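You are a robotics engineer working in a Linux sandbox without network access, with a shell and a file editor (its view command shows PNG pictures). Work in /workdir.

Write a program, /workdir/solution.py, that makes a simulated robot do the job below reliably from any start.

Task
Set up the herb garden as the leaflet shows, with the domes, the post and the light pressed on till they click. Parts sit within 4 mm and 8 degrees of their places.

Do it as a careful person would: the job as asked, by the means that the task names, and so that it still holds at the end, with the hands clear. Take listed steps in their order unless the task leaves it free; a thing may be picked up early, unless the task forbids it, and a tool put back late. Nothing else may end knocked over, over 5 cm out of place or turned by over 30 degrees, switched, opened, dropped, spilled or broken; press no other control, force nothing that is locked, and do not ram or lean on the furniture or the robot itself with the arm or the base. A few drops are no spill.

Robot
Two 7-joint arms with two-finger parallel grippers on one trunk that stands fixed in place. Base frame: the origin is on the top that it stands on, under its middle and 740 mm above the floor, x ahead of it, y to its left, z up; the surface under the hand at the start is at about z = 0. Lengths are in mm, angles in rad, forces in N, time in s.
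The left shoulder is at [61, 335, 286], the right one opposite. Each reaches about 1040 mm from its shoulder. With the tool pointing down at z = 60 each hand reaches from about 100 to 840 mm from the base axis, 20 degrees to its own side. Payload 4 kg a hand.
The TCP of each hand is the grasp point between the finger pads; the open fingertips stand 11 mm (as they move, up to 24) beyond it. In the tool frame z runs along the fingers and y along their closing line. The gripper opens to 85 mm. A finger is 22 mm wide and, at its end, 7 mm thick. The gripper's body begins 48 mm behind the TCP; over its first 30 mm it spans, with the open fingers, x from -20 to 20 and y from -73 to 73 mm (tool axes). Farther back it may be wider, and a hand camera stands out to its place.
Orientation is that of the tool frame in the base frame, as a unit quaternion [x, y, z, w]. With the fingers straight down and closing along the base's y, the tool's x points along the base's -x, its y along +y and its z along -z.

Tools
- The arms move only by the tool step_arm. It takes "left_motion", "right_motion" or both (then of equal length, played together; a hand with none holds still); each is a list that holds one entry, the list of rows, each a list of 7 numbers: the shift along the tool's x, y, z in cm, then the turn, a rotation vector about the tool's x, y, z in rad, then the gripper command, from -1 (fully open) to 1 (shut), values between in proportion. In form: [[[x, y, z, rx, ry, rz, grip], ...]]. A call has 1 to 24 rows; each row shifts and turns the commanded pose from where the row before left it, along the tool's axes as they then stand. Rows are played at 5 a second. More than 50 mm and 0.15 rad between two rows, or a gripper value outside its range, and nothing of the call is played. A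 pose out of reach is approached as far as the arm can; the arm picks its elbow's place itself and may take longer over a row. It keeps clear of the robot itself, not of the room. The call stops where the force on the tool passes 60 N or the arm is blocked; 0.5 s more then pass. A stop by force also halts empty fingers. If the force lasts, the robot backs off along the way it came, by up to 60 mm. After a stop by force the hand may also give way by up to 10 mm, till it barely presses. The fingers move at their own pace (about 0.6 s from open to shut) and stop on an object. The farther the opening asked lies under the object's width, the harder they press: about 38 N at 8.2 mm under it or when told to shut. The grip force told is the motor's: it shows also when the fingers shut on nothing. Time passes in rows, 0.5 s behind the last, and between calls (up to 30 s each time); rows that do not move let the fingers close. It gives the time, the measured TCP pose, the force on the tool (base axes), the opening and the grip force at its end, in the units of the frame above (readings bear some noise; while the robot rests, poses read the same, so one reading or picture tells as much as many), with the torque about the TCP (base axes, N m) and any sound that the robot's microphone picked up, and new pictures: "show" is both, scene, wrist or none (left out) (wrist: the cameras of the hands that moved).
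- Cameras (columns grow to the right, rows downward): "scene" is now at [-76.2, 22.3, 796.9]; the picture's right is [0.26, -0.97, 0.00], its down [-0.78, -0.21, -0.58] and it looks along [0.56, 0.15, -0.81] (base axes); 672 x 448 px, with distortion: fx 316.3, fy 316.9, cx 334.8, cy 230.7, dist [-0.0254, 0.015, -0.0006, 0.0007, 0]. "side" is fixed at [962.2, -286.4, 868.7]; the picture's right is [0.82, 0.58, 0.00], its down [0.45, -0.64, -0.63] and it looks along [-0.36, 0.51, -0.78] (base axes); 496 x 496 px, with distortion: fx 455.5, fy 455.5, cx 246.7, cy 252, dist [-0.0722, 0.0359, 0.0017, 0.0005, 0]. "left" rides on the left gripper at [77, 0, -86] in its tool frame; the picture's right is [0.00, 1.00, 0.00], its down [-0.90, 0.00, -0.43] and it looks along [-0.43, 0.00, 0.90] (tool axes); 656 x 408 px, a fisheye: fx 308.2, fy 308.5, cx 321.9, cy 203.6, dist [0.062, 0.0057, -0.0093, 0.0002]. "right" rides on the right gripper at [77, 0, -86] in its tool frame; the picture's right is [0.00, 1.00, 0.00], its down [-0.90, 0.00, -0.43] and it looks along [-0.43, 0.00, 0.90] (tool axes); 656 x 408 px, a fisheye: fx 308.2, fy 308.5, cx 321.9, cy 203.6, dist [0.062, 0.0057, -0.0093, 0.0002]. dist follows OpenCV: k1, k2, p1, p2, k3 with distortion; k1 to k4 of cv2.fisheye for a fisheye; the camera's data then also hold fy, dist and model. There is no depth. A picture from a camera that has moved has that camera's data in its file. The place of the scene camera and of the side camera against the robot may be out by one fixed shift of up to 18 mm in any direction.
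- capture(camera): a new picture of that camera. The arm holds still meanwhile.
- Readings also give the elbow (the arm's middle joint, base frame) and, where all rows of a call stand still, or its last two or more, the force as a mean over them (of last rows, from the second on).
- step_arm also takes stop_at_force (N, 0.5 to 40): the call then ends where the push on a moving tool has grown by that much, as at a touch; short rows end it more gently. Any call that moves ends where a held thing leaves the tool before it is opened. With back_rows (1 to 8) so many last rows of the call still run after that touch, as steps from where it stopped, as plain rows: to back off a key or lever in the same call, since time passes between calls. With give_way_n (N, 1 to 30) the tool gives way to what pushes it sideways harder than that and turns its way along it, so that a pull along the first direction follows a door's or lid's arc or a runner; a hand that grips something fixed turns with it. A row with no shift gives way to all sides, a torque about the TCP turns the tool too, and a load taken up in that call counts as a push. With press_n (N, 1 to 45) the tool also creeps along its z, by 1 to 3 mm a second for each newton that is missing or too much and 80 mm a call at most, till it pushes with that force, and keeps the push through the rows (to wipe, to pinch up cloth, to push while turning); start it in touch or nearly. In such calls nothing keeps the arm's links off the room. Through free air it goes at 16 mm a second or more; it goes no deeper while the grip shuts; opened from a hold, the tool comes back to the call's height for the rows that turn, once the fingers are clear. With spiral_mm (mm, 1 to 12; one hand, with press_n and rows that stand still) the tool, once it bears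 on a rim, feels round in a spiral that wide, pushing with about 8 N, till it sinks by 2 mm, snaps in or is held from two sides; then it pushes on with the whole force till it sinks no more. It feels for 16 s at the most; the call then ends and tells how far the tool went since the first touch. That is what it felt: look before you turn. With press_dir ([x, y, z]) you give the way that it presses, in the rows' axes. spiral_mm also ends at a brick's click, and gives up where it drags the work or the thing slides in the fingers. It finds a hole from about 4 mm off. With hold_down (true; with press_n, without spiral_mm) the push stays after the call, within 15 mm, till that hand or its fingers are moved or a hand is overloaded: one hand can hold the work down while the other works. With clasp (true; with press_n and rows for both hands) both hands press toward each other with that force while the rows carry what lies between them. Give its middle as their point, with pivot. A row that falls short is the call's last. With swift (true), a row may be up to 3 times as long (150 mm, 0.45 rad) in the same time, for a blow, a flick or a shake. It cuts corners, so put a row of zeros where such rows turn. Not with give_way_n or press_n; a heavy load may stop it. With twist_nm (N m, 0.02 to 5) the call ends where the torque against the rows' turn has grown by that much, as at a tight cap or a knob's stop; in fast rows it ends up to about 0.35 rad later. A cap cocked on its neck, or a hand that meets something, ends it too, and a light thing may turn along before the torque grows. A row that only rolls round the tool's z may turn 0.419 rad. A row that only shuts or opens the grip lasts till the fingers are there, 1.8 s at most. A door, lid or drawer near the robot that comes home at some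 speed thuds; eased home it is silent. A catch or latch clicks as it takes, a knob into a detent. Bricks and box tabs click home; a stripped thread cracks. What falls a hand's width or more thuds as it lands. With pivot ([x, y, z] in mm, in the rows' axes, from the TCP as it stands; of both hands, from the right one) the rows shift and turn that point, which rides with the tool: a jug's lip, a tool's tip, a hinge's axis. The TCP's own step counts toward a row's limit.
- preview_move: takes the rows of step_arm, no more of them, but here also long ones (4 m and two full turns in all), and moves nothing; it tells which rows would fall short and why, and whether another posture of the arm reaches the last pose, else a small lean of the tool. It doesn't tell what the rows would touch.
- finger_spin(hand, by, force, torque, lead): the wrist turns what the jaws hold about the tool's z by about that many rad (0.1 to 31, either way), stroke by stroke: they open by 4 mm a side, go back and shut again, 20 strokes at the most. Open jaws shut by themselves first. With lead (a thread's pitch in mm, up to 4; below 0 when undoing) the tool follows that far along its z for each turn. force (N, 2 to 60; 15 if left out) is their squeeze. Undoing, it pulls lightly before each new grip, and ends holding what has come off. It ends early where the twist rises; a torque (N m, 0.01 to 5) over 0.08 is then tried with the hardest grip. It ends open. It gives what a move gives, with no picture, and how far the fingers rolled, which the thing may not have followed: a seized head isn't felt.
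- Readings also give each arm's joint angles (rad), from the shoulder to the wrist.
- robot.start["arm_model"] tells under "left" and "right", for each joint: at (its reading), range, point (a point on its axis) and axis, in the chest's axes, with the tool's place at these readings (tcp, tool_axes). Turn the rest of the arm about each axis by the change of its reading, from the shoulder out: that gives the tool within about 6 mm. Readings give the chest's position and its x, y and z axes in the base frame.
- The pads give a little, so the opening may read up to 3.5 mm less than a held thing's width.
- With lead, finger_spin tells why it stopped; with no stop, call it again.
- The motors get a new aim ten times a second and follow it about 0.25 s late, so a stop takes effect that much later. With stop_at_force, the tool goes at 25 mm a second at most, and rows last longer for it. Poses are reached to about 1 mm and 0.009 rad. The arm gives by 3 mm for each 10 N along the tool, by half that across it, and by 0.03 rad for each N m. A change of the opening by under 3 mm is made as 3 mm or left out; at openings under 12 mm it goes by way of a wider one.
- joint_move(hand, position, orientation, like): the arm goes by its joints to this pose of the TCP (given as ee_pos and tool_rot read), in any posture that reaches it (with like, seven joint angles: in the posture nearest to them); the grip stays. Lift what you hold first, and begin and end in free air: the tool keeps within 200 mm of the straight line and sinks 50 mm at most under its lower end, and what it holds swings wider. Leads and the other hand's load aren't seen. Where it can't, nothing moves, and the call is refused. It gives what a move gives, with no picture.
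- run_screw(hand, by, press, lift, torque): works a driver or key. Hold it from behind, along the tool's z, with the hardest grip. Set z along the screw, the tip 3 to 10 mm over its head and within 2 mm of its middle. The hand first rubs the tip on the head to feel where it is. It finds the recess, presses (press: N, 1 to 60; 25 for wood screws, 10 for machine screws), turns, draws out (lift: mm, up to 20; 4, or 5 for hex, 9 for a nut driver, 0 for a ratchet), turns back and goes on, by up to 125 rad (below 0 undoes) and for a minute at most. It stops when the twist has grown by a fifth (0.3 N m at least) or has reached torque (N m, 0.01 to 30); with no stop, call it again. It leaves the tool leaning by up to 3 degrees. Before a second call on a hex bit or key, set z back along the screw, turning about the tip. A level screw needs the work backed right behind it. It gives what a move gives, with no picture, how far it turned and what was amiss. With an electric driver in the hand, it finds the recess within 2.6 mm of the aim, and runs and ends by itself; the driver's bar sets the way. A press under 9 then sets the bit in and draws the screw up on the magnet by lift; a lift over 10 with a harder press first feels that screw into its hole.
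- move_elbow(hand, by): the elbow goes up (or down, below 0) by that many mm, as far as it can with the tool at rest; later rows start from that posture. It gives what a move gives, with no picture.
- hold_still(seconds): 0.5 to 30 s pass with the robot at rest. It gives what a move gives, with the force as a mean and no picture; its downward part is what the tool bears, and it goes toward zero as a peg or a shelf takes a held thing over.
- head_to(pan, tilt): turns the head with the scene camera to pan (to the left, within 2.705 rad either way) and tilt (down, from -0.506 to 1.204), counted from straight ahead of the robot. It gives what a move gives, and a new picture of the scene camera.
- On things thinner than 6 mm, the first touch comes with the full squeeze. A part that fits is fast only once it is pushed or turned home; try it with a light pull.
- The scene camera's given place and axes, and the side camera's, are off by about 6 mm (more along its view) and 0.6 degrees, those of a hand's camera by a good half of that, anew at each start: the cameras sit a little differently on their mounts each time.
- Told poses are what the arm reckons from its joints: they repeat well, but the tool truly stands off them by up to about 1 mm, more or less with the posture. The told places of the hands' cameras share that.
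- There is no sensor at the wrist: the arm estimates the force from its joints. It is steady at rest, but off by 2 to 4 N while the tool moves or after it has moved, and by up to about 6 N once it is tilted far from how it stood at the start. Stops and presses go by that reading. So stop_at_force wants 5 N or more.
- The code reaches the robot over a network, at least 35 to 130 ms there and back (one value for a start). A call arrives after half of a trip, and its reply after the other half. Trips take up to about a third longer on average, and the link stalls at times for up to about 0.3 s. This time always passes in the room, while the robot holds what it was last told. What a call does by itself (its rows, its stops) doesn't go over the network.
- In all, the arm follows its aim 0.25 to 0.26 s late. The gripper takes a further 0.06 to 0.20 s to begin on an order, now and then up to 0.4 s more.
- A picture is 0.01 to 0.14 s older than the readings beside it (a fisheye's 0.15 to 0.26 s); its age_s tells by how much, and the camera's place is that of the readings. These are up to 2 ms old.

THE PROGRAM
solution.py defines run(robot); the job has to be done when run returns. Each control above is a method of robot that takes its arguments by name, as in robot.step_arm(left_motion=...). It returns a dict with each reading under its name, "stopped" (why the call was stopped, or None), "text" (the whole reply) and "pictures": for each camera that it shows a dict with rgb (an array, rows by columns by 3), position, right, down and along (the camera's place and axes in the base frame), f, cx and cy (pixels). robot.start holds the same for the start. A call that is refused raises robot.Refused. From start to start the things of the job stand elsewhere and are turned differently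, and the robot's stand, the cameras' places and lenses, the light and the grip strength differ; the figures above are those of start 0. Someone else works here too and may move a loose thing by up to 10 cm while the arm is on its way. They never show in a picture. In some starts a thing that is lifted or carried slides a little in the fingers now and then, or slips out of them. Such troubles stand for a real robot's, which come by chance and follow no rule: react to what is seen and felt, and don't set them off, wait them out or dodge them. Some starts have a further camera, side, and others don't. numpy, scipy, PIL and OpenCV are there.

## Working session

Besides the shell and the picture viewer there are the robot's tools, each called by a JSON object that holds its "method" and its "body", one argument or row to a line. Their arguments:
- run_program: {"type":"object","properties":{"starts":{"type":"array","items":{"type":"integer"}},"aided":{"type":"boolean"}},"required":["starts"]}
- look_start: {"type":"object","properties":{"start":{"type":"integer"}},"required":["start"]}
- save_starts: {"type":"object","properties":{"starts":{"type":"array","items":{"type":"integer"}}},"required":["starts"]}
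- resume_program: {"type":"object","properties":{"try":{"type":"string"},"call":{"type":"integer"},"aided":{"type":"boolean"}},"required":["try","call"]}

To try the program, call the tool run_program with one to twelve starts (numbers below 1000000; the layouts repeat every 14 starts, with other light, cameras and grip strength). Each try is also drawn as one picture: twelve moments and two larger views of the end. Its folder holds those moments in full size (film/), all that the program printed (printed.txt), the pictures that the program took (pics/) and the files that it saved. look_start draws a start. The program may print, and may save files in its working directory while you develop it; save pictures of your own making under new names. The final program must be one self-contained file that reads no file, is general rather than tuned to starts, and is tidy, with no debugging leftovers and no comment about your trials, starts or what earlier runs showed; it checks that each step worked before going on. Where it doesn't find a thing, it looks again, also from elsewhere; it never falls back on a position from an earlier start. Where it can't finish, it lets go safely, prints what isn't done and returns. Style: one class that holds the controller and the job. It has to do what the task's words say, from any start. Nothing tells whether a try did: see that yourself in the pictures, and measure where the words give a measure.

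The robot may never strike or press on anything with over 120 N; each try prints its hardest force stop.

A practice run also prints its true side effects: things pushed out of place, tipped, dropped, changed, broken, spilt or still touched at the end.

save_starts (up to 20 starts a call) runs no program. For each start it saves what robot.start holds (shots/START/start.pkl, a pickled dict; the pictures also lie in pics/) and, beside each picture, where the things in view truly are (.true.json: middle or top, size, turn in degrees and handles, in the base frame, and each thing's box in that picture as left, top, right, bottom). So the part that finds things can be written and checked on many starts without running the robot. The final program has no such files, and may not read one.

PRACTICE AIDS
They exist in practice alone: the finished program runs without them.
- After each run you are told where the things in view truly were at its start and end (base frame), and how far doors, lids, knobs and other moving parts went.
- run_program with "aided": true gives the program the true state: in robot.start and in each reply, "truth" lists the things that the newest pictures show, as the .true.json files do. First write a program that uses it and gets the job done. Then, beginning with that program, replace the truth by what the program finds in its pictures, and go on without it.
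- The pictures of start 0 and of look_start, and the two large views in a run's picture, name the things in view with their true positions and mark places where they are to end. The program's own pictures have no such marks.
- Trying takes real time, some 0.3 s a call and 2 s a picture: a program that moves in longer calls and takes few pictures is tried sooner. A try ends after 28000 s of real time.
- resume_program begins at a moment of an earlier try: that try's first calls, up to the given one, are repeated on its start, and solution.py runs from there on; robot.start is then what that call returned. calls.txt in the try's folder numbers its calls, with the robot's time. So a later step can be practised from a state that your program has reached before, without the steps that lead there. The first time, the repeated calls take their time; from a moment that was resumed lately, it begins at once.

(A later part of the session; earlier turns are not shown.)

```bash
cd /workdir; cut -c1-230 runs/016_start8/log.txt | tail -n +16
```

```text
  63.5    plug at [294.8 202.1  38. ] tilt 0.0 yaw -71.5 | err [ 0.5  0.2 -0. ] true tilt 0 yaw -180
  63.5    dome at [245.5 329.2  24.5] tilt 0.0 yaw 160.0 | err [ 0.2  0.4 -0.5] true tilt 0 yaw 20
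  63.5 choose 0.1s cost 2.4 
  63.5 FETCH deck at [819.  217.1  21.5] tilt 0.0 yaw 89.2 | err [ 0.7 -0.8 -0.6] true tilt 0 yaw -91 grip at [43.   6.9 39.1] lean 16 head -1 w 5.0
  97.8   follow v12 True agree 0.76->0.78/124 moved 0.5 0.2 deck at [819.4 217.3  21.8] tilt 0.1 yaw 89.3 | err [ 1.1 -0.6 -0.2] true tilt 0 yaw -91
 109.9   in hand v13 agree 0.87/120 w 4.8 [-0.4 -0.  -0.8] [0.3 0.2 0.1] deck at [818.9 217.8  67.8] tilt 0.3 yaw 89.1 | err [ 0.6 -1.1  0.8] true tilt 0 yaw -91
 109.9 INSERT deck 0 lean 16 head 7
 114.5   in hand v14 agree 0.85/120 w 4.8 [-0.2 -0.1 -0.3] [0.2 0.1 0. ] deck at [539.7 174.2 117.5] tilt 0.5 yaw 97.3 | err [ 0.5 -0.6  0.5] true tilt 0 yaw -83
 119.7      {'stop_at_force': 7} off [-0.2  0.5  1. ] F [-0.8 -0.3  1.2] w 5.2  stopped in row 4 (left hand): the force on the tool changed by as much as was asked; the commanded pose now lies on the row's line, as far along as th
 121.1      {'press_n': 3} off [-0.2  0.5  1. ] F [-1.2 -0.4  1. ] w 4.8   
 124.9   follow v15 True agree 0.79->0.84/122 moved 1.0 0.3 deck at [539.5 174.4  83.6] tilt 0.3 yaw 97.4 | err [ 0.2 -0.4 -0.4] true tilt 0 yaw -83
 124.9 choose 1.5s cost 16.0 spot
 124.9 FETCH light at [1025.   221.6   21. ] tilt 0.0 yaw -164.9 | err [ 0.7 -0.2 -0. ] true tilt 0 yaw -165 grip at [83.3 -0.  25.4] lean 40 head 15 w 54.0
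 130.8   follow v16 True agree 0.87->0.92/109 moved 0.9 0.1 light at [1024.8  220.8   21.2] tilt 0.1 yaw -165.0 | err [ 0.5 -1.1  0.1] true tilt 0 yaw -165
 142.1   in hand v17 agree 0.90/96 w 52.1 [ 0.6 -0.2 -0.1] [-0.6 -0.7 -0.2] light at [1025.   220.3   65.3] tilt 1.4 yaw -165.4 | err [ 0.7 -1.5  0.3] true tilt 1 yaw -165
 142.1 SETDOWN [825. 305.  10.] -120
 147.9   in hand v18 agree 0.88/97 w 52.1 [ 1.4 -0.4  0.4] [ 0.5 -0.1  0.1] light at [851.3 290.9  65.5] tilt 0.3 yaw -119.8 | err [ 1.  -0.9  0.4] true tilt 1 yaw -120
 151.4      {'stop_at_force': 6} [784.1 230.6  35.2] F [-0.9  0.3  1.2] w 52.1  stopped in row 4 (left hand): the force on the tool changed by as much as was asked; the commanded pose now lies on the row's line, as far along as th
 155.5   follow v19 True agree 0.78->0.90/110 moved 1.2 0.3 light at [851.7 288.6  21.2] tilt 0.1 yaw -120.6 | err [ 1.4 -1.3  0.1] true tilt 0 yaw -121
 155.5 choose 0.2s cost 4.5 
 155.5 choose 2.4s cost 1.0 
 155.5 FETCH basket at [366.5 202.5  36. ] tilt 0.0 yaw 96.2 | err [ 0.2  0.7 -0. ] true tilt 0 yaw -180 grip at [ 0.  -0.  67.1] lean 0 head -24 w 43.5
 163.4   follow v20 True agree 0.80->0.81/60 moved 0.7 0.0 basket at [367.  202.   36.1] tilt 0.0 yaw 96.2 | err [0.7 0.1 0. ] true tilt 0 yaw -180
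 171.6   in hand v21 agree 0.76/50 w 42.0 [-0.1  0.3 -0.3] [-1.2  0.2 -0. ] basket at [366.5 201.6  81.4] tilt 1.1 yaw 96.2 | err [ 1.2 -0.2  0.4] true tilt 0 yaw -180
 171.6 INSERT basket 1 lean 1 head -53
 176.4   in hand v22 agree 0.76/51 w 42.0 [ 0.3  0.2 -0.2] [-0.8  0.2  0. ] basket at [550.7  88.1 129.1] tilt 1.1 yaw 67.4 | err [ 0.4 -0.8  1.1] true tilt 1 yaw 152
 183.4      {'stop_at_force': 7} off [1.  0.1 1.4] F [-1.8 -0.3  1.5] w 42.0  stopped in row 12 (left hand): the force on the tool changed by as much as was asked; the commanded pose now lies on the row's line, as far along as t 
 188.0   follow v23 True agree 0.78->0.82/58 moved 0.9 0.2 basket at [551.1  90.1  69.7] tilt 0.2 yaw 67.2 | err [0.8 0.3 0.7] true tilt 0 yaw 151
 188.0 choose 1.8s cost 1.5 
 188.0 FETCH basket at [349.7 302.7  36. ] tilt 0.0 yaw 106.0 | err [ 0.4  0.8 -0. ] true tilt 0 yaw 71 grip at [-0.8 -3.1 66.8] lean 10 head 1 w 43.5
 193.3   follow v24 True agree 0.75->0.79/63 moved 0.9 0.0 basket at [349.8 301.8  36. ] tilt 0.0 yaw 106.0 | err [ 0.5 -0.  -0. ] true tilt 0 yaw 71
 204.1   in hand v25 agree 0.74/55 w 42.8 [ 0.1  0.  -0.5] [-0.1  0.1 -0. ] basket at [349.9 302.2  80.5] tilt 0.3 yaw 106.2 | err [0.6 0.4 0.5] true tilt 0 yaw 71
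 204.1 INSERT basket 2 lean 10 head -53
 209.1   in hand v26 agree 0.73/55 w 42.8 [-0.2  0.2 -0.5] [-1.4  0.9  0.1] basket at [539.  173.1 129.6] tilt 1.8 yaw 52.4 | err [ 0.7 -0.7  0.6] true tilt 1 yaw 17
 216.8      {'stop_at_force': 7} off [ 0.3 -0.3  1.9] F [-1.2 -0.2  2.3] w 42.8  stopped in row 12 (left hand): the force on the tool changed by as much as was asked; the commanded pose now lies on the row's line, as far along as 
 220.8   follow v27 True agree 0.75->0.81/56 moved 0.5 0.4 basket at [539.  174.9  69.2] tilt 0.4 yaw 52.2 | err [-0.3  1.   0.1] true tilt 0 yaw 17
 220.8 choose 1.4s cost 0.4 
 220.8 FETCH basket at [391.4 104.4  36. ] tilt 0.0 yaw 5.4 | err [ 0.1  0.5 -0. ] true tilt 0 yaw -120 grip at [ 0.   0.  67.1] lean 0 head -40 w 43.5
 225.3   follow v28 True agree 0.85->0.87/69 moved 1.5 0.2 deck at [539.9 176.   83.5] tilt 0.0 yaw 97.0 | err [ 0.6  1.1 -0.5] true tilt 0 yaw -83
 225.3   follow v28 True agree 0.80->0.82/60 moved 0.4 0.0 basket at [391.6 104.   36. ] tilt 0.0 yaw 5.4 | err [0.3 0.1 0. ] true tilt 0 yaw -120
 232.7   in hand v29 agree 0.75/51 w 42.4 [ 0.1  0.2 -0.6] [-1.4  0.5  0. ] basket at [390.6 102.8  80.4] tilt 1.5 yaw 5.4 | err [ 0.3 -0.1  0.4] true tilt 0 yaw -119
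 232.7 INSERT basket 3 lean 2 head -53
 237.2   in hand v30 agree 0.65/52 w 42.4 [0.3 0.2 0.2] [-0.2  0.4  0. ] basket at [529.8 259.3 130.5] tilt 0.6 yaw -8.2 | err [ 0.5 -0.6  0.5] true tilt 2 yaw -133
 237.2   follow v30 True agree 0.82->0.94/67 moved 1.6 0.4 deck at [539.4 174.5  83.5] tilt 0.0 yaw 97.4 | err [ 0.1 -0.4 -0.5] true tilt 0 yaw -83
 243.9      {'stop_at_force': 7} off [ 0.2 -0.9 -0. ] F [-1.5 -1.   7.8] w 42.0   
 249.2   follow v31 True agree 0.80->0.82/58 moved 0.5 0.3 basket at [528.  259.6  69.3] tilt 0.3 yaw -7.7 | err [0.7 0.7 0.3] true tilt 0 yaw -132
 249.2 choose 0.9s cost 6.4 
 249.2 FETCH plug at [184.9 364.5  28. ] tilt 0.0 yaw 101.4 | err [ 0.6  0.7 -0. ] true tilt 0 yaw -5 grip at [ -0.  -13.6  60.4] lean 50 head 11 w 29.0
 254.3   follow v32 True agree 0.80->0.87/33 moved 1.6 0.0 plug at [183.7 363.6  28.1] tilt 0.0 yaw 101.4 | err [-0.6 -0.3  0.1] true tilt 0 yaw -5
 262.1   in hand v33 agree 0.90/27 w 29.2 [-0.3 -0.  -0.2] [ 0.3  0.4 -0.2] plug at [183.9 364.1  72.9] tilt 0.5 yaw 101.2 | err [-0.4 -0.7  0.8] true tilt 0 yaw -6
 262.1 INSERT plug 6 lean 50 head -128
 269.6   in hand v34 agree 0.82/23 w 29.2 [ 0.1  0.2 -0. ] [-1.4  1.   0.8] plug at [526.8 260.2 143.8] tilt 1.8 yaw -37.0 | err [3.5 2.4 0.8] true tilt 0 yaw -145
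 269.6   follow v34 True agree 0.77->0.95/68 moved 3.1 0.0 deck at [541.8 176.7  83.5] tilt 0.0 yaw 97.4 | err [ 2.5  1.8 -0.5] true tilt 0 yaw -83
 273.6      {'stop_at_force': 7} off [-0.2 -0.2 15. ] F [-0.8  0.8  2.1] w 29.2   
 277.7   follow v35 True agree 0.79->0.82/11 moved 0.6 0.1 plug at [530.  261.2  73.7] tilt 0.1 yaw -37.6 | err [ 2.7  2.3 -0.4] true tilt 0 yaw -154
 277.7 choose 2.4s cost 0.1 
 277.7 FETCH plug at [324.6 120.2  38. ] tilt 0.0 yaw -50.4 | err [ 0.3  0.4 -0. ] true tilt 0 yaw 179 grip at [-0.   0.  66.8] lean 0 head -35 w 29.0
 285.2   follow v36 True agree 0.85->0.85/36 moved 2.7 1.5 deck at [539.9 175.8  83.5] tilt 0.0 yaw 95.8 | err [ 0.6  0.9 -0.5] true tilt 0 yaw -83
 285.2   follow v36 True agree 0.85->0.84/26 moved 0.3 0.0 plug at [324.8 120.   38. ] tilt 0.0 yaw -50.4 | err [ 0.5  0.2 -0. ] true tilt 0 yaw 179
Setback: the fingers missed the plug
 319.1 find_missing 4 views up to v40 True ['plug at [341.6 212.9  23.3] tilt 81.5 yaw -11.0 | err [ 1.3 -0.   0.3] true tilt 82 yaw 171']
 319.1 choose 2.2s cost 2.5 
 319.1 FETCH plug at [294.8 202.1  38. ] tilt 0.0 yaw -71.5 | err [ 0.5  0.2 -0. ] true tilt 0 yaw -180 grip at [ 4.3  4.3 65.7] lean 20 head -27 w 29.0
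 327.3   follow v41 True agree 0.84->0.85/25 moved 0.4 0.0 plug at [294.4 202.1  38. ] tilt 0.0 yaw -71.5 | err [ 0.1  0.2 -0. ] true tilt 0 yaw -180
 339.4   in hand v42 agree 0.83/26 w 28.3 [-0.1  0.1 -0.1] [-0.9  0.1  0.2] plug at [292.9 202.4  83.2] tilt 0.9 yaw -71.3 | err [-0.4  0.5  0.2] true tilt 1 yaw 180
 339.4 INSERT plug 5 lean 20 head -24
 344.6   in hand v43 agree 0.87/27 w 28.3 [ 0.2  0.1 -0. ] [-0.3  0.2  0. ] plug at [540.1 174.6 144.3] tilt 0.3 yaw -69.3 | err [-0.2 -0.3  0.2] true tilt 0 yaw -179
 344.6   follow v43 True agree 0.67->0.88/104 moved 1.8 1.5 deck at [539.5 174.1  83.5] tilt 0.0 yaw 97.3 | err [ 0.2 -0.8 -0.5] true tilt 0 yaw -83
 348.6      {'stop_at_force': 7} off [-0.8 -0.  12.5] F [-0.5 -1.   2.3] w 28.3   
 352.5   follow v44 True agree 0.89->0.90/13 moved 0.1 0.1 plug at [538.9 174.2  74.1] tilt 0.1 yaw -67.7 | err [-0.4  0.4  0. ] true tilt 0 yaw -177
 352.5 choose 0.3s cost 13.1 
 352.5 FETCH plug at [341.6 212.9  23.3] tilt 81.5 yaw -11.0 | err [ 1.3 -0.   0.3] true tilt 82 yaw 171 grip at [ 4.5 16.9 52.1] lean 15 head 76 w 29.0
 358.7   follow v45 True agree 0.45->0.67/43 moved 2.2 1.5 deck at [541.1 174.1  83.5] tilt 0.0 yaw 98.7 | err [ 1.8 -0.8 -0.5] true tilt 0 yaw -83
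 358.7   follow v45 True agree 0.90->0.93/32 moved 0.8 0.1 plug at [341.6 212.1  23.3] tilt 81.5 yaw -11.1 | err [ 1.3 -0.8  0.3] true tilt 82 yaw 171
 367.6   in hand v46 agree 0.85/27 w 29.2 [ 0.8 -0.1  0.3] [ 0.5 -0.1 -0.3] plug at [340.7 212.9  68.1] tilt 81.7 yaw -10.8 | err [ 1.4 -1.   0.1] true tilt 82 yaw 169
 367.6 INSERT plug 4 lean 80 head -173
 377.2   in hand v47 agree 0.77/27 w 29.2 [-0.7  0.2  0. ] [-0.9 -0.3  1. ] plug at [555.1  90.4 144.7] tilt 1.2 yaw 114.7 | err [ 2.8 -0.5  1.7] true tilt 2 yaw -59
 377.2   follow v47 True agree 0.66->0.70/34 moved 3.9 1.7 deck at [544.1 171.6  83.6] tilt 0.0 yaw 100.4 | err [ 4.8 -3.3 -0.5] true tilt 0 yaw -83
 381.2      {'stop_at_force': 7} off [-1.5  0.9 14.9] F [-3.   3.9  3.6] w 29.2   
 385.1   follow v48 True agree 0.43->0.74/73 moved 13.7 3.3 deck at [531.2 176.   83.6] tilt 0.0 yaw 97.1 | err [-8.1  1.2 -0.5] true tilt 0 yaw -83
 385.1   follow v48 True agree 0.37->0.37/6 moved 0.0 0.0 plug at [560.2  87.4  74.1] tilt 0.0 yaw 115.4 | err [ 9.9 -1.5  0. ] true tilt 0 yaw -70
Setback: the plug isn't seen in its seat
 400.1 find_missing 4 views up to v52 False ['lost']
 464.5 find_missing 16 views up to v64 False ['lost']
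 490.7 find_missing 22 views up to v70 False ['lost']
 535.4 find_missing 28 views up to v76 False ['lost']
 569.7 find_missing 34 views up to v82 False ['lost']
 618.5 find_missing 40 views up to v88 False ['lost']
Stopping: not found: plug
Not done: plug, dome, dome, dome, post, light
```

```bash
cd /workdir && wc -l dev/src/*.py dev/dbg.py dev/kit.py && cat dev/src/a_head.py dev/src/b2_lens.py dev/src/b3_colour.py
```

```text
  190 dev/src/a_head.py
   68 dev/src/b2_lens.py
   42 dev/src/b3_colour.py
  125 dev/src/b_shapes.py
  259 dev/src/c_arm.py
   70 dev/src/d1_look.py
  101 dev/src/d2_fit.py
  252 dev/src/d3_find.py
  127 dev/src/e_plan.py
  269 dev/src/f_job.py
  111 dev/dbg.py
   57 dev/kit.py
 1671 total
"""Sets up the herb garden with the left arm and the camera on its hand.

Lengths are in mm and poses are 4 x 4 matrices in the base frame. Every thing has a model made of convex
solids. The models are fitted to the pictures, before and after each grip, and the same solids keep the
hand clear of whatever it isn't meant to touch.
"""
from types import SimpleNamespace

import cv2
import numpy as np
from scipy.ndimage import gaussian_filter1d
from scipy.spatial import ConvexHull
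from scipy.spatial.transform import Rotation


class Record(SimpleNamespace):
    """A bundle of named values that equals only itself."""
    __eq__, __ne__, __hash__ = object.__eq__, object.__ne__, object.__hash__


# ---------------------------------------------------------------- geometry

def unit(v):
    return v / np.maximum(np.linalg.norm(v, axis=-1, keepdims=True), 1e-9)


def shift(x=0.0, y=0.0, z=0.0):
    offset = np.stack(np.broadcast_arrays(x, y, z), -1)
    out = np.tile(np.eye(4), offset.shape[:-1] + (1, 1))
    out[..., :3, 3] = offset
    return out


def motion(offset, rotvec):
    """Poses from offsets and rotation vectors."""
    rotvec = np.asarray(rotvec, float)
    out = np.tile(np.eye(4), rotvec.shape[:-1] + (1, 1))
    out[..., :3, :3] = Rotation.from_rotvec(rotvec.reshape(-1, 3)).as_matrix().reshape(rotvec.shape + (3,))
    out[..., :3, 3] = offset
    return out


def turn(axis, degrees):
    return motion(0.0, np.radians(degrees)[..., None] * np.eye(3)["xyz".index(axis)])


def rotvec(pose):
    return Rotation.from_matrix(pose[..., :3, :3].reshape(-1, 3, 3)).as_rotvec().reshape(pose.shape[:-2] + (3,))


def inverse(pose):
    return np.linalg.inv(pose)


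def apply(pose, points):
    return np.asarray(points, float) @ np.swapaxes(pose[..., :3, :3], -1, -2) + pose[..., None, :3, 3]


def apart(a, b):
    """The distance in mm and the angle in degrees between poses."""
    between = inverse(a) @ b
    return np.linalg.norm(between[..., :3, 3], axis=-1), np.degrees(np.linalg.norm(rotvec(between), axis=-1))


def between(a, b, shares):
    """Poses on the straight way from a to b."""
    shares = np.asarray(shares, float)[:, None]
    step = inverse(a) @ b
    return a @ motion(shares * step[:3, 3], shares * rotvec(step))


def lean(pose):
    """The angle of a pose's z axis from the vertical, in degrees."""
    return np.degrees(np.arccos(np.clip(pose[..., 2, 2], -1, 1)))


def heading_of(pose):
    return np.degrees(np.arctan2(pose[..., 1, 0], pose[..., 0, 0]))


def pointing(x, y, z, heading, tilt=0.0):
    """A tool pose: fingers down, camera toward the heading, then tilted that way."""
    return shift(x, y, z) @ turn("z", heading) @ turn("y", -np.asarray(tilt)) @ turn("x", 180)


# ---------------------------------------------------------------- solids

def outline(half_x, half_y, radius, z, x=0.0, y=0.0):
    """A level rectangle with rounded corners, anticlockwise."""
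    steps = 8 if radius else 1
    angle = (np.arange(4 * steps) + 0.5) * np.pi / 2 / steps
    way = np.c_[np.cos(angle), np.sin(angle)]
    points = np.sign(way) * [half_x - radius, half_y - radius] + way * radius / np.cos(angle[0]) + [x, y]
    return np.c_[points, np.full(len(points), float(z))]


def circle(radius, z, x=0.0):
    return outline(radius, radius, radius, z, x)


def trapezium(near_half, far_half, half_y, z, y=0.0):
    return np.array([[far_half, y + half_y, z], [-far_half, y + half_y, z],
                     [-near_half, y - half_y, z], [near_half, y - half_y, z]], float)


def edge_points(starts, ends, first, second, spacing):
    """Points along edges, each with its edge's direction, its share of the length and both faces' normals."""
    length = np.linalg.norm(ends - starts, axis=1)
    pieces = np.ceil(length / spacing).astype(int)
    edge = np.repeat(np.arange(len(starts)), pieces)
    share = (np.arange(len(edge)) - np.repeat(np.cumsum(pieces) - pieces, pieces) + 0.5) / pieces[edge]
    along = (ends - starts)[edge]
    return Record(points=starts[edge] + share[:, None] * along, along=along / pieces[edge, None],
                  first=first[edge], second=second[edge])


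def solid(*rings, colour=None, spacing=6.0):
    """The convex body through level outlines with equally many corners, given from the bottom up."""
    corner = np.array(rings)
    after = np.roll(corner, -1, 1)
    side = unit(np.cross(after[:-1] - corner[:-1] + after[1:] - corner[1:], corner[1:] - corner[:-1]))
    up = np.tile([0.0, 0.0, 1.0], (1, corner.shape[1], 1))
    faces = np.concatenate([-up, side, up])
    edges = edge_points(*(np.concatenate([level.reshape(-1, 3), rising.reshape(-1, 3)]) for level, rising in
                          ((corner, corner[:-1]), (after, corner[1:]), (faces[:-1], np.roll(side, 1, 1)),
                           (faces[1:], side))), spacing)
    normals = np.vstack([-up[0, 0], side.reshape(-1, 3), up[0, 0]])
    corners = corner.reshape(-1, 3)
    return Record(corners=corners, normals=normals, offsets=(corners @ normals.T).max(0), edges=edges, colour=colour,
                  low=corners.min(0), high=corners.max(0))


def box(half_x, half_y, z0, z1, radius=0.0, x=0.0, y=0.0, **options):
    return solid(outline(half_x, half_y, radius, z0, x, y), outline(half_x, half_y, radius, z1, x, y), **options)


def lathe(*profile, **options):
    return solid(*(circle(radius, z) for radius, z in profile), **options)


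def opening_rim(ring):
    """The edge of an opening in a top face."""
    up = np.tile([0.0, 0.0, 1.0], (len(ring), 1))
    return edge_points(ring, np.roll(ring, -1, 0), up, up, 5.0)


def distance(body, points, limit):
    """A lower bound of the points' distances from a solid, up to the limit."""
    out = np.full(points.shape[:-1], float(limit))
    near = np.all((points > body.low - limit) & (points < body.high + limit), -1)
    if near.any():
        inner = points[near]
        planes = (inner @ body.normals.T - body.offsets).max(1)
        beyond = np.linalg.norm(np.maximum(np.maximum(body.low - inner, inner - body.high), 0), axis=1)
        out[near] = np.minimum(np.where(planes > 0, np.maximum(planes, beyond), planes), limit)
    return out


def thinned(points, spacing):
    return points[np.unique(np.round(points / spacing), axis=0, return_index=True)[1]]


def skin(solids, spacing):
    """Points that cover the corners and edges of solids."""
    return thinned(np.vstack([body.corners for body in solids] + [body.edges.points for body in solids]), spacing)


def fingertip(opening):
    """How far the fingertips stand beyond the TCP."""
    return np.sqrt(57.15 ** 2 - (opening / 2 - 4.93) ** 2) - 32.05


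def finger_solids(opening):
    inner, tip, out = opening / 2, fingertip(opening), []
    for side in (1, -1):
        def ring(half_x, y0, y1, z):
            return outline(half_x, (y1 - y0) / 2, 0, z, y=side * (y0 + y1) / 2)
        out += [solid(ring(11, inner, inner + 12, tip - 37), ring(11, inner, inner + 7.5, tip), spacing=5.0),
                solid(ring(20, inner - 3, inner + 32, tip - 58), ring(20, inner - 3, inner + 32, tip - 45),
                      ring(14, inner, inner + 20, tip - 35), spacing=9.0),
                solid(ring(20, 5, 69, -92), ring(20, inner - 3, inner + 32, tip - 58), spacing=12.0)]
    return out


CAMERA = (77.0, 0.0, -86.0)
PALM = [box(20, 30, -78, -50, spacing=8.0), box(36, 43, -100, -78, spacing=14.0),
        box(22, 22, -119, -75, x=83, spacing=11.0), box(14, 22, -130, -88, x=-51, spacing=11.0),
        box(45, 45, -175, -140, x=40, spacing=15.0), box(25, 16, -140, -105, x=60, spacing=15.0),
        lathe(*((46, z) for z in (-175, -150, -125, -100)))]
PALM_POINTS = np.vstack([skin(PALM[:-1], 5.0), PALM[-1].corners[::2]])


# ---------------------------------------------------------------- pictures

def to_pixels(lens, local):
    """The fisheye's pixels for points in the camera's frame."""
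    off_axis = np.hypot(local[..., 0], local[..., 1])
    angle = np.minimum(np.arctan2(off_axis, local[..., 2]), 1.5)
    scale = angle * np.polyval(lens.curve, angle * angle) / np.maximum(off_axis, 1e-9)
    return lens.centre + lens.focal * scale[..., None] * local[..., :2]


def to_rays(lens, pixels):
    flat = (pixels - lens.centre) / lens.focal
    angle = bent = np.linalg.norm(flat, axis=-1, keepdims=True)
    for _ in range(6):
        angle = bent / np.polyval(lens.curve, angle * angle)
    return np.concatenate([unit(flat) * np.sin(angle), np.cos(angle)], -1)


def project(view, points):
    return to_pixels(view.lens, (points - view.camera[:3, 3]) @ view.camera[:3, :3])


def sample(image, pixels):
    """An image's values between its pixels; zero outside it."""
    flat = pixels.reshape(-1, 2).astype(np.float32)
    padded = np.zeros((len(flat) // 1024 + 1, 1024, 2), np.float32)
    padded.reshape(-1, 2)[:len(flat)] = flat
    values = cv2.remap(image, padded, None, cv2.INTER_LINEAR)
    return values.reshape(-1, *image.shape[2:])[:len(flat)].reshape(pixels.shape[:-1] + image.shape[2:])


def shadow(view, solids, pose, grow=0):
    """The pixels that solids cover."""
    mask = np.zeros(view.image.shape[:2], np.uint8)
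    for body in solids:
        points = apply(pose, np.vstack([body.corners, body.edges.points]))
        ahead = unit(points - view.camera[:3, 3]) @ view.camera[:3, 2] > 0.2
        if ahead.sum() > 2:
            cv2.fillConvexPoly(mask, cv2.convexHull(np.round(project(view, points[ahead])).astype(np.int32)), 1)
    return cv2.dilate(mask, np.ones((2 * grow + 1,) * 2, np.uint8)) if grow else mask


def blocked(eye, points, solids, pose):
    """Whether solids stand between the eye and the points."""
    back = inverse(pose)
    eye, points = apply(back, [eye])[0], apply(back, points)
    way = points - eye
    length = np.linalg.norm(way, axis=1)
    out = np.zeros(len(points), bool)
    for body in solids:
        middle = (body.low + body.high) / 2 - eye
        near = np.flatnonzero(np.linalg.norm(np.cross(way, middle), axis=1) / length
                              < np.linalg.norm(body.high - body.low) / 2)
        slope = way[near] @ body.normals.T
        with np.errstate(divide="ignore", invalid="ignore"):
            crossing = (body.offsets - 0.3 - body.normals @ eye) / slope
        enter = np.where(slope <= 0, crossing, 0).max(1, initial=0)
        leave = np.where(slope > 0, crossing, 1).min(1, initial=1)
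        out[near] |= (enter < leave) & (enter < 1 - 0.5 / length[near])
    return out


def ground(view, pixels, height):
    """Where the rays of pixels meet a level plane."""
    rays = to_rays(view.lens, pixels) @ view.camera[:3, :3].T
    return view.camera[:3, 3] + rays * ((height - view.camera[2, 3]) / np.minimum(rays[..., 2], -0.02))[..., None]


# Each colour's log red/green, log blue/green and log green, how the first two follow the third, and the spreads.
PALETTE = {"wood": ([0.115, -0.215, 4.7], [-0.08, 0.10], [0.035, 0.045, 0.45]),
           "green": ([-0.215, -0.19, 4.2], [0.0, 0.03], [0.04, 0.055, 0.5]),
           "brown": ([0.37, -0.27, 3.15], [0.0, -0.06], [0.10, 0.10, 0.45]),
           "blue": ([-0.17, 0.045, 4.85], [0.0, 0.0], [0.035, 0.04, 0.3]),
           "white": ([-0.02, 0.01, 4.6], [-0.06, 0.05], [0.035, 0.04, 0.55]),
           "black": ([0.03, 0.03, 2.6], [0.0, 0.0], [0.11, 0.11, 0.38])}


def colour_shares(image):
    """For each colour, how likely each pixel of a white-balanced picture has it."""
    red, green, blue = cv2.split(np.log(image + 6))
    shares = {}
    for name, (middle, slope, spread) in PALETTE.items():
        light = green - middle[2]
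        miss = (((red - green - middle[0] - slope[0] * light) / spread[0]) ** 2
                + ((blue - green - middle[1] - slope[1] * light) / spread[1]) ** 2 + (light / spread[2]) ** 2)
        shares[name] = (1 + miss / 8) ** -5
    total = sum(shares.values()) + 3e-4
    return {name: share / total for name, share in shares.items()}


MOUNT_SPREAD = (4, 4, 4, 0.5, 0.5, 0.5)
FLAT = (8, 8, 0.05, 0.03, 0.03, 6)
LOOSE = (8, 8, 4, 8, 8, 10)
CELL = 5.0
GRID = np.stack(np.meshgrid(np.arange(70, 1180, CELL), np.arange(-140, 470, CELL), np.arange(0, 150, CELL),
                            indexing="ij"), -1).astype(np.float32)


def template(part, rest):
    """Pairs of points for a resting thing, one just inside it and one beside it, and the colour of the first."""
    chance, corners = np.random.default_rng(0), apply(rest, part.corners)
    inner = chance.uniform(corners.min(0), corners.max(0), (20000, 3))
    angle = chance.uniform(0, 2 * np.pi, len(inner))
    pairs = np.stack([inner, inner + (10 + part.radius / 20) * np.c_[np.cos(angle), np.sin(angle), 0 * angle]], 1)
    coloured = [body for body in part.solids if body.colour]
    depth = np.array([distance(body, apply(inverse(rest), pairs), 20.0) for body in coloured])
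    good = np.flatnonzero((depth[:, :, 0].min(0) < -2) & (depth[:, :, 1].min(0) > 4) & (inner[:, 2] < 130))[:160]
    return pairs[good], np.array([list(PALETTE).index(body.colour) for body in coloured])[depth[:, good, 0].argmin(0)]
```

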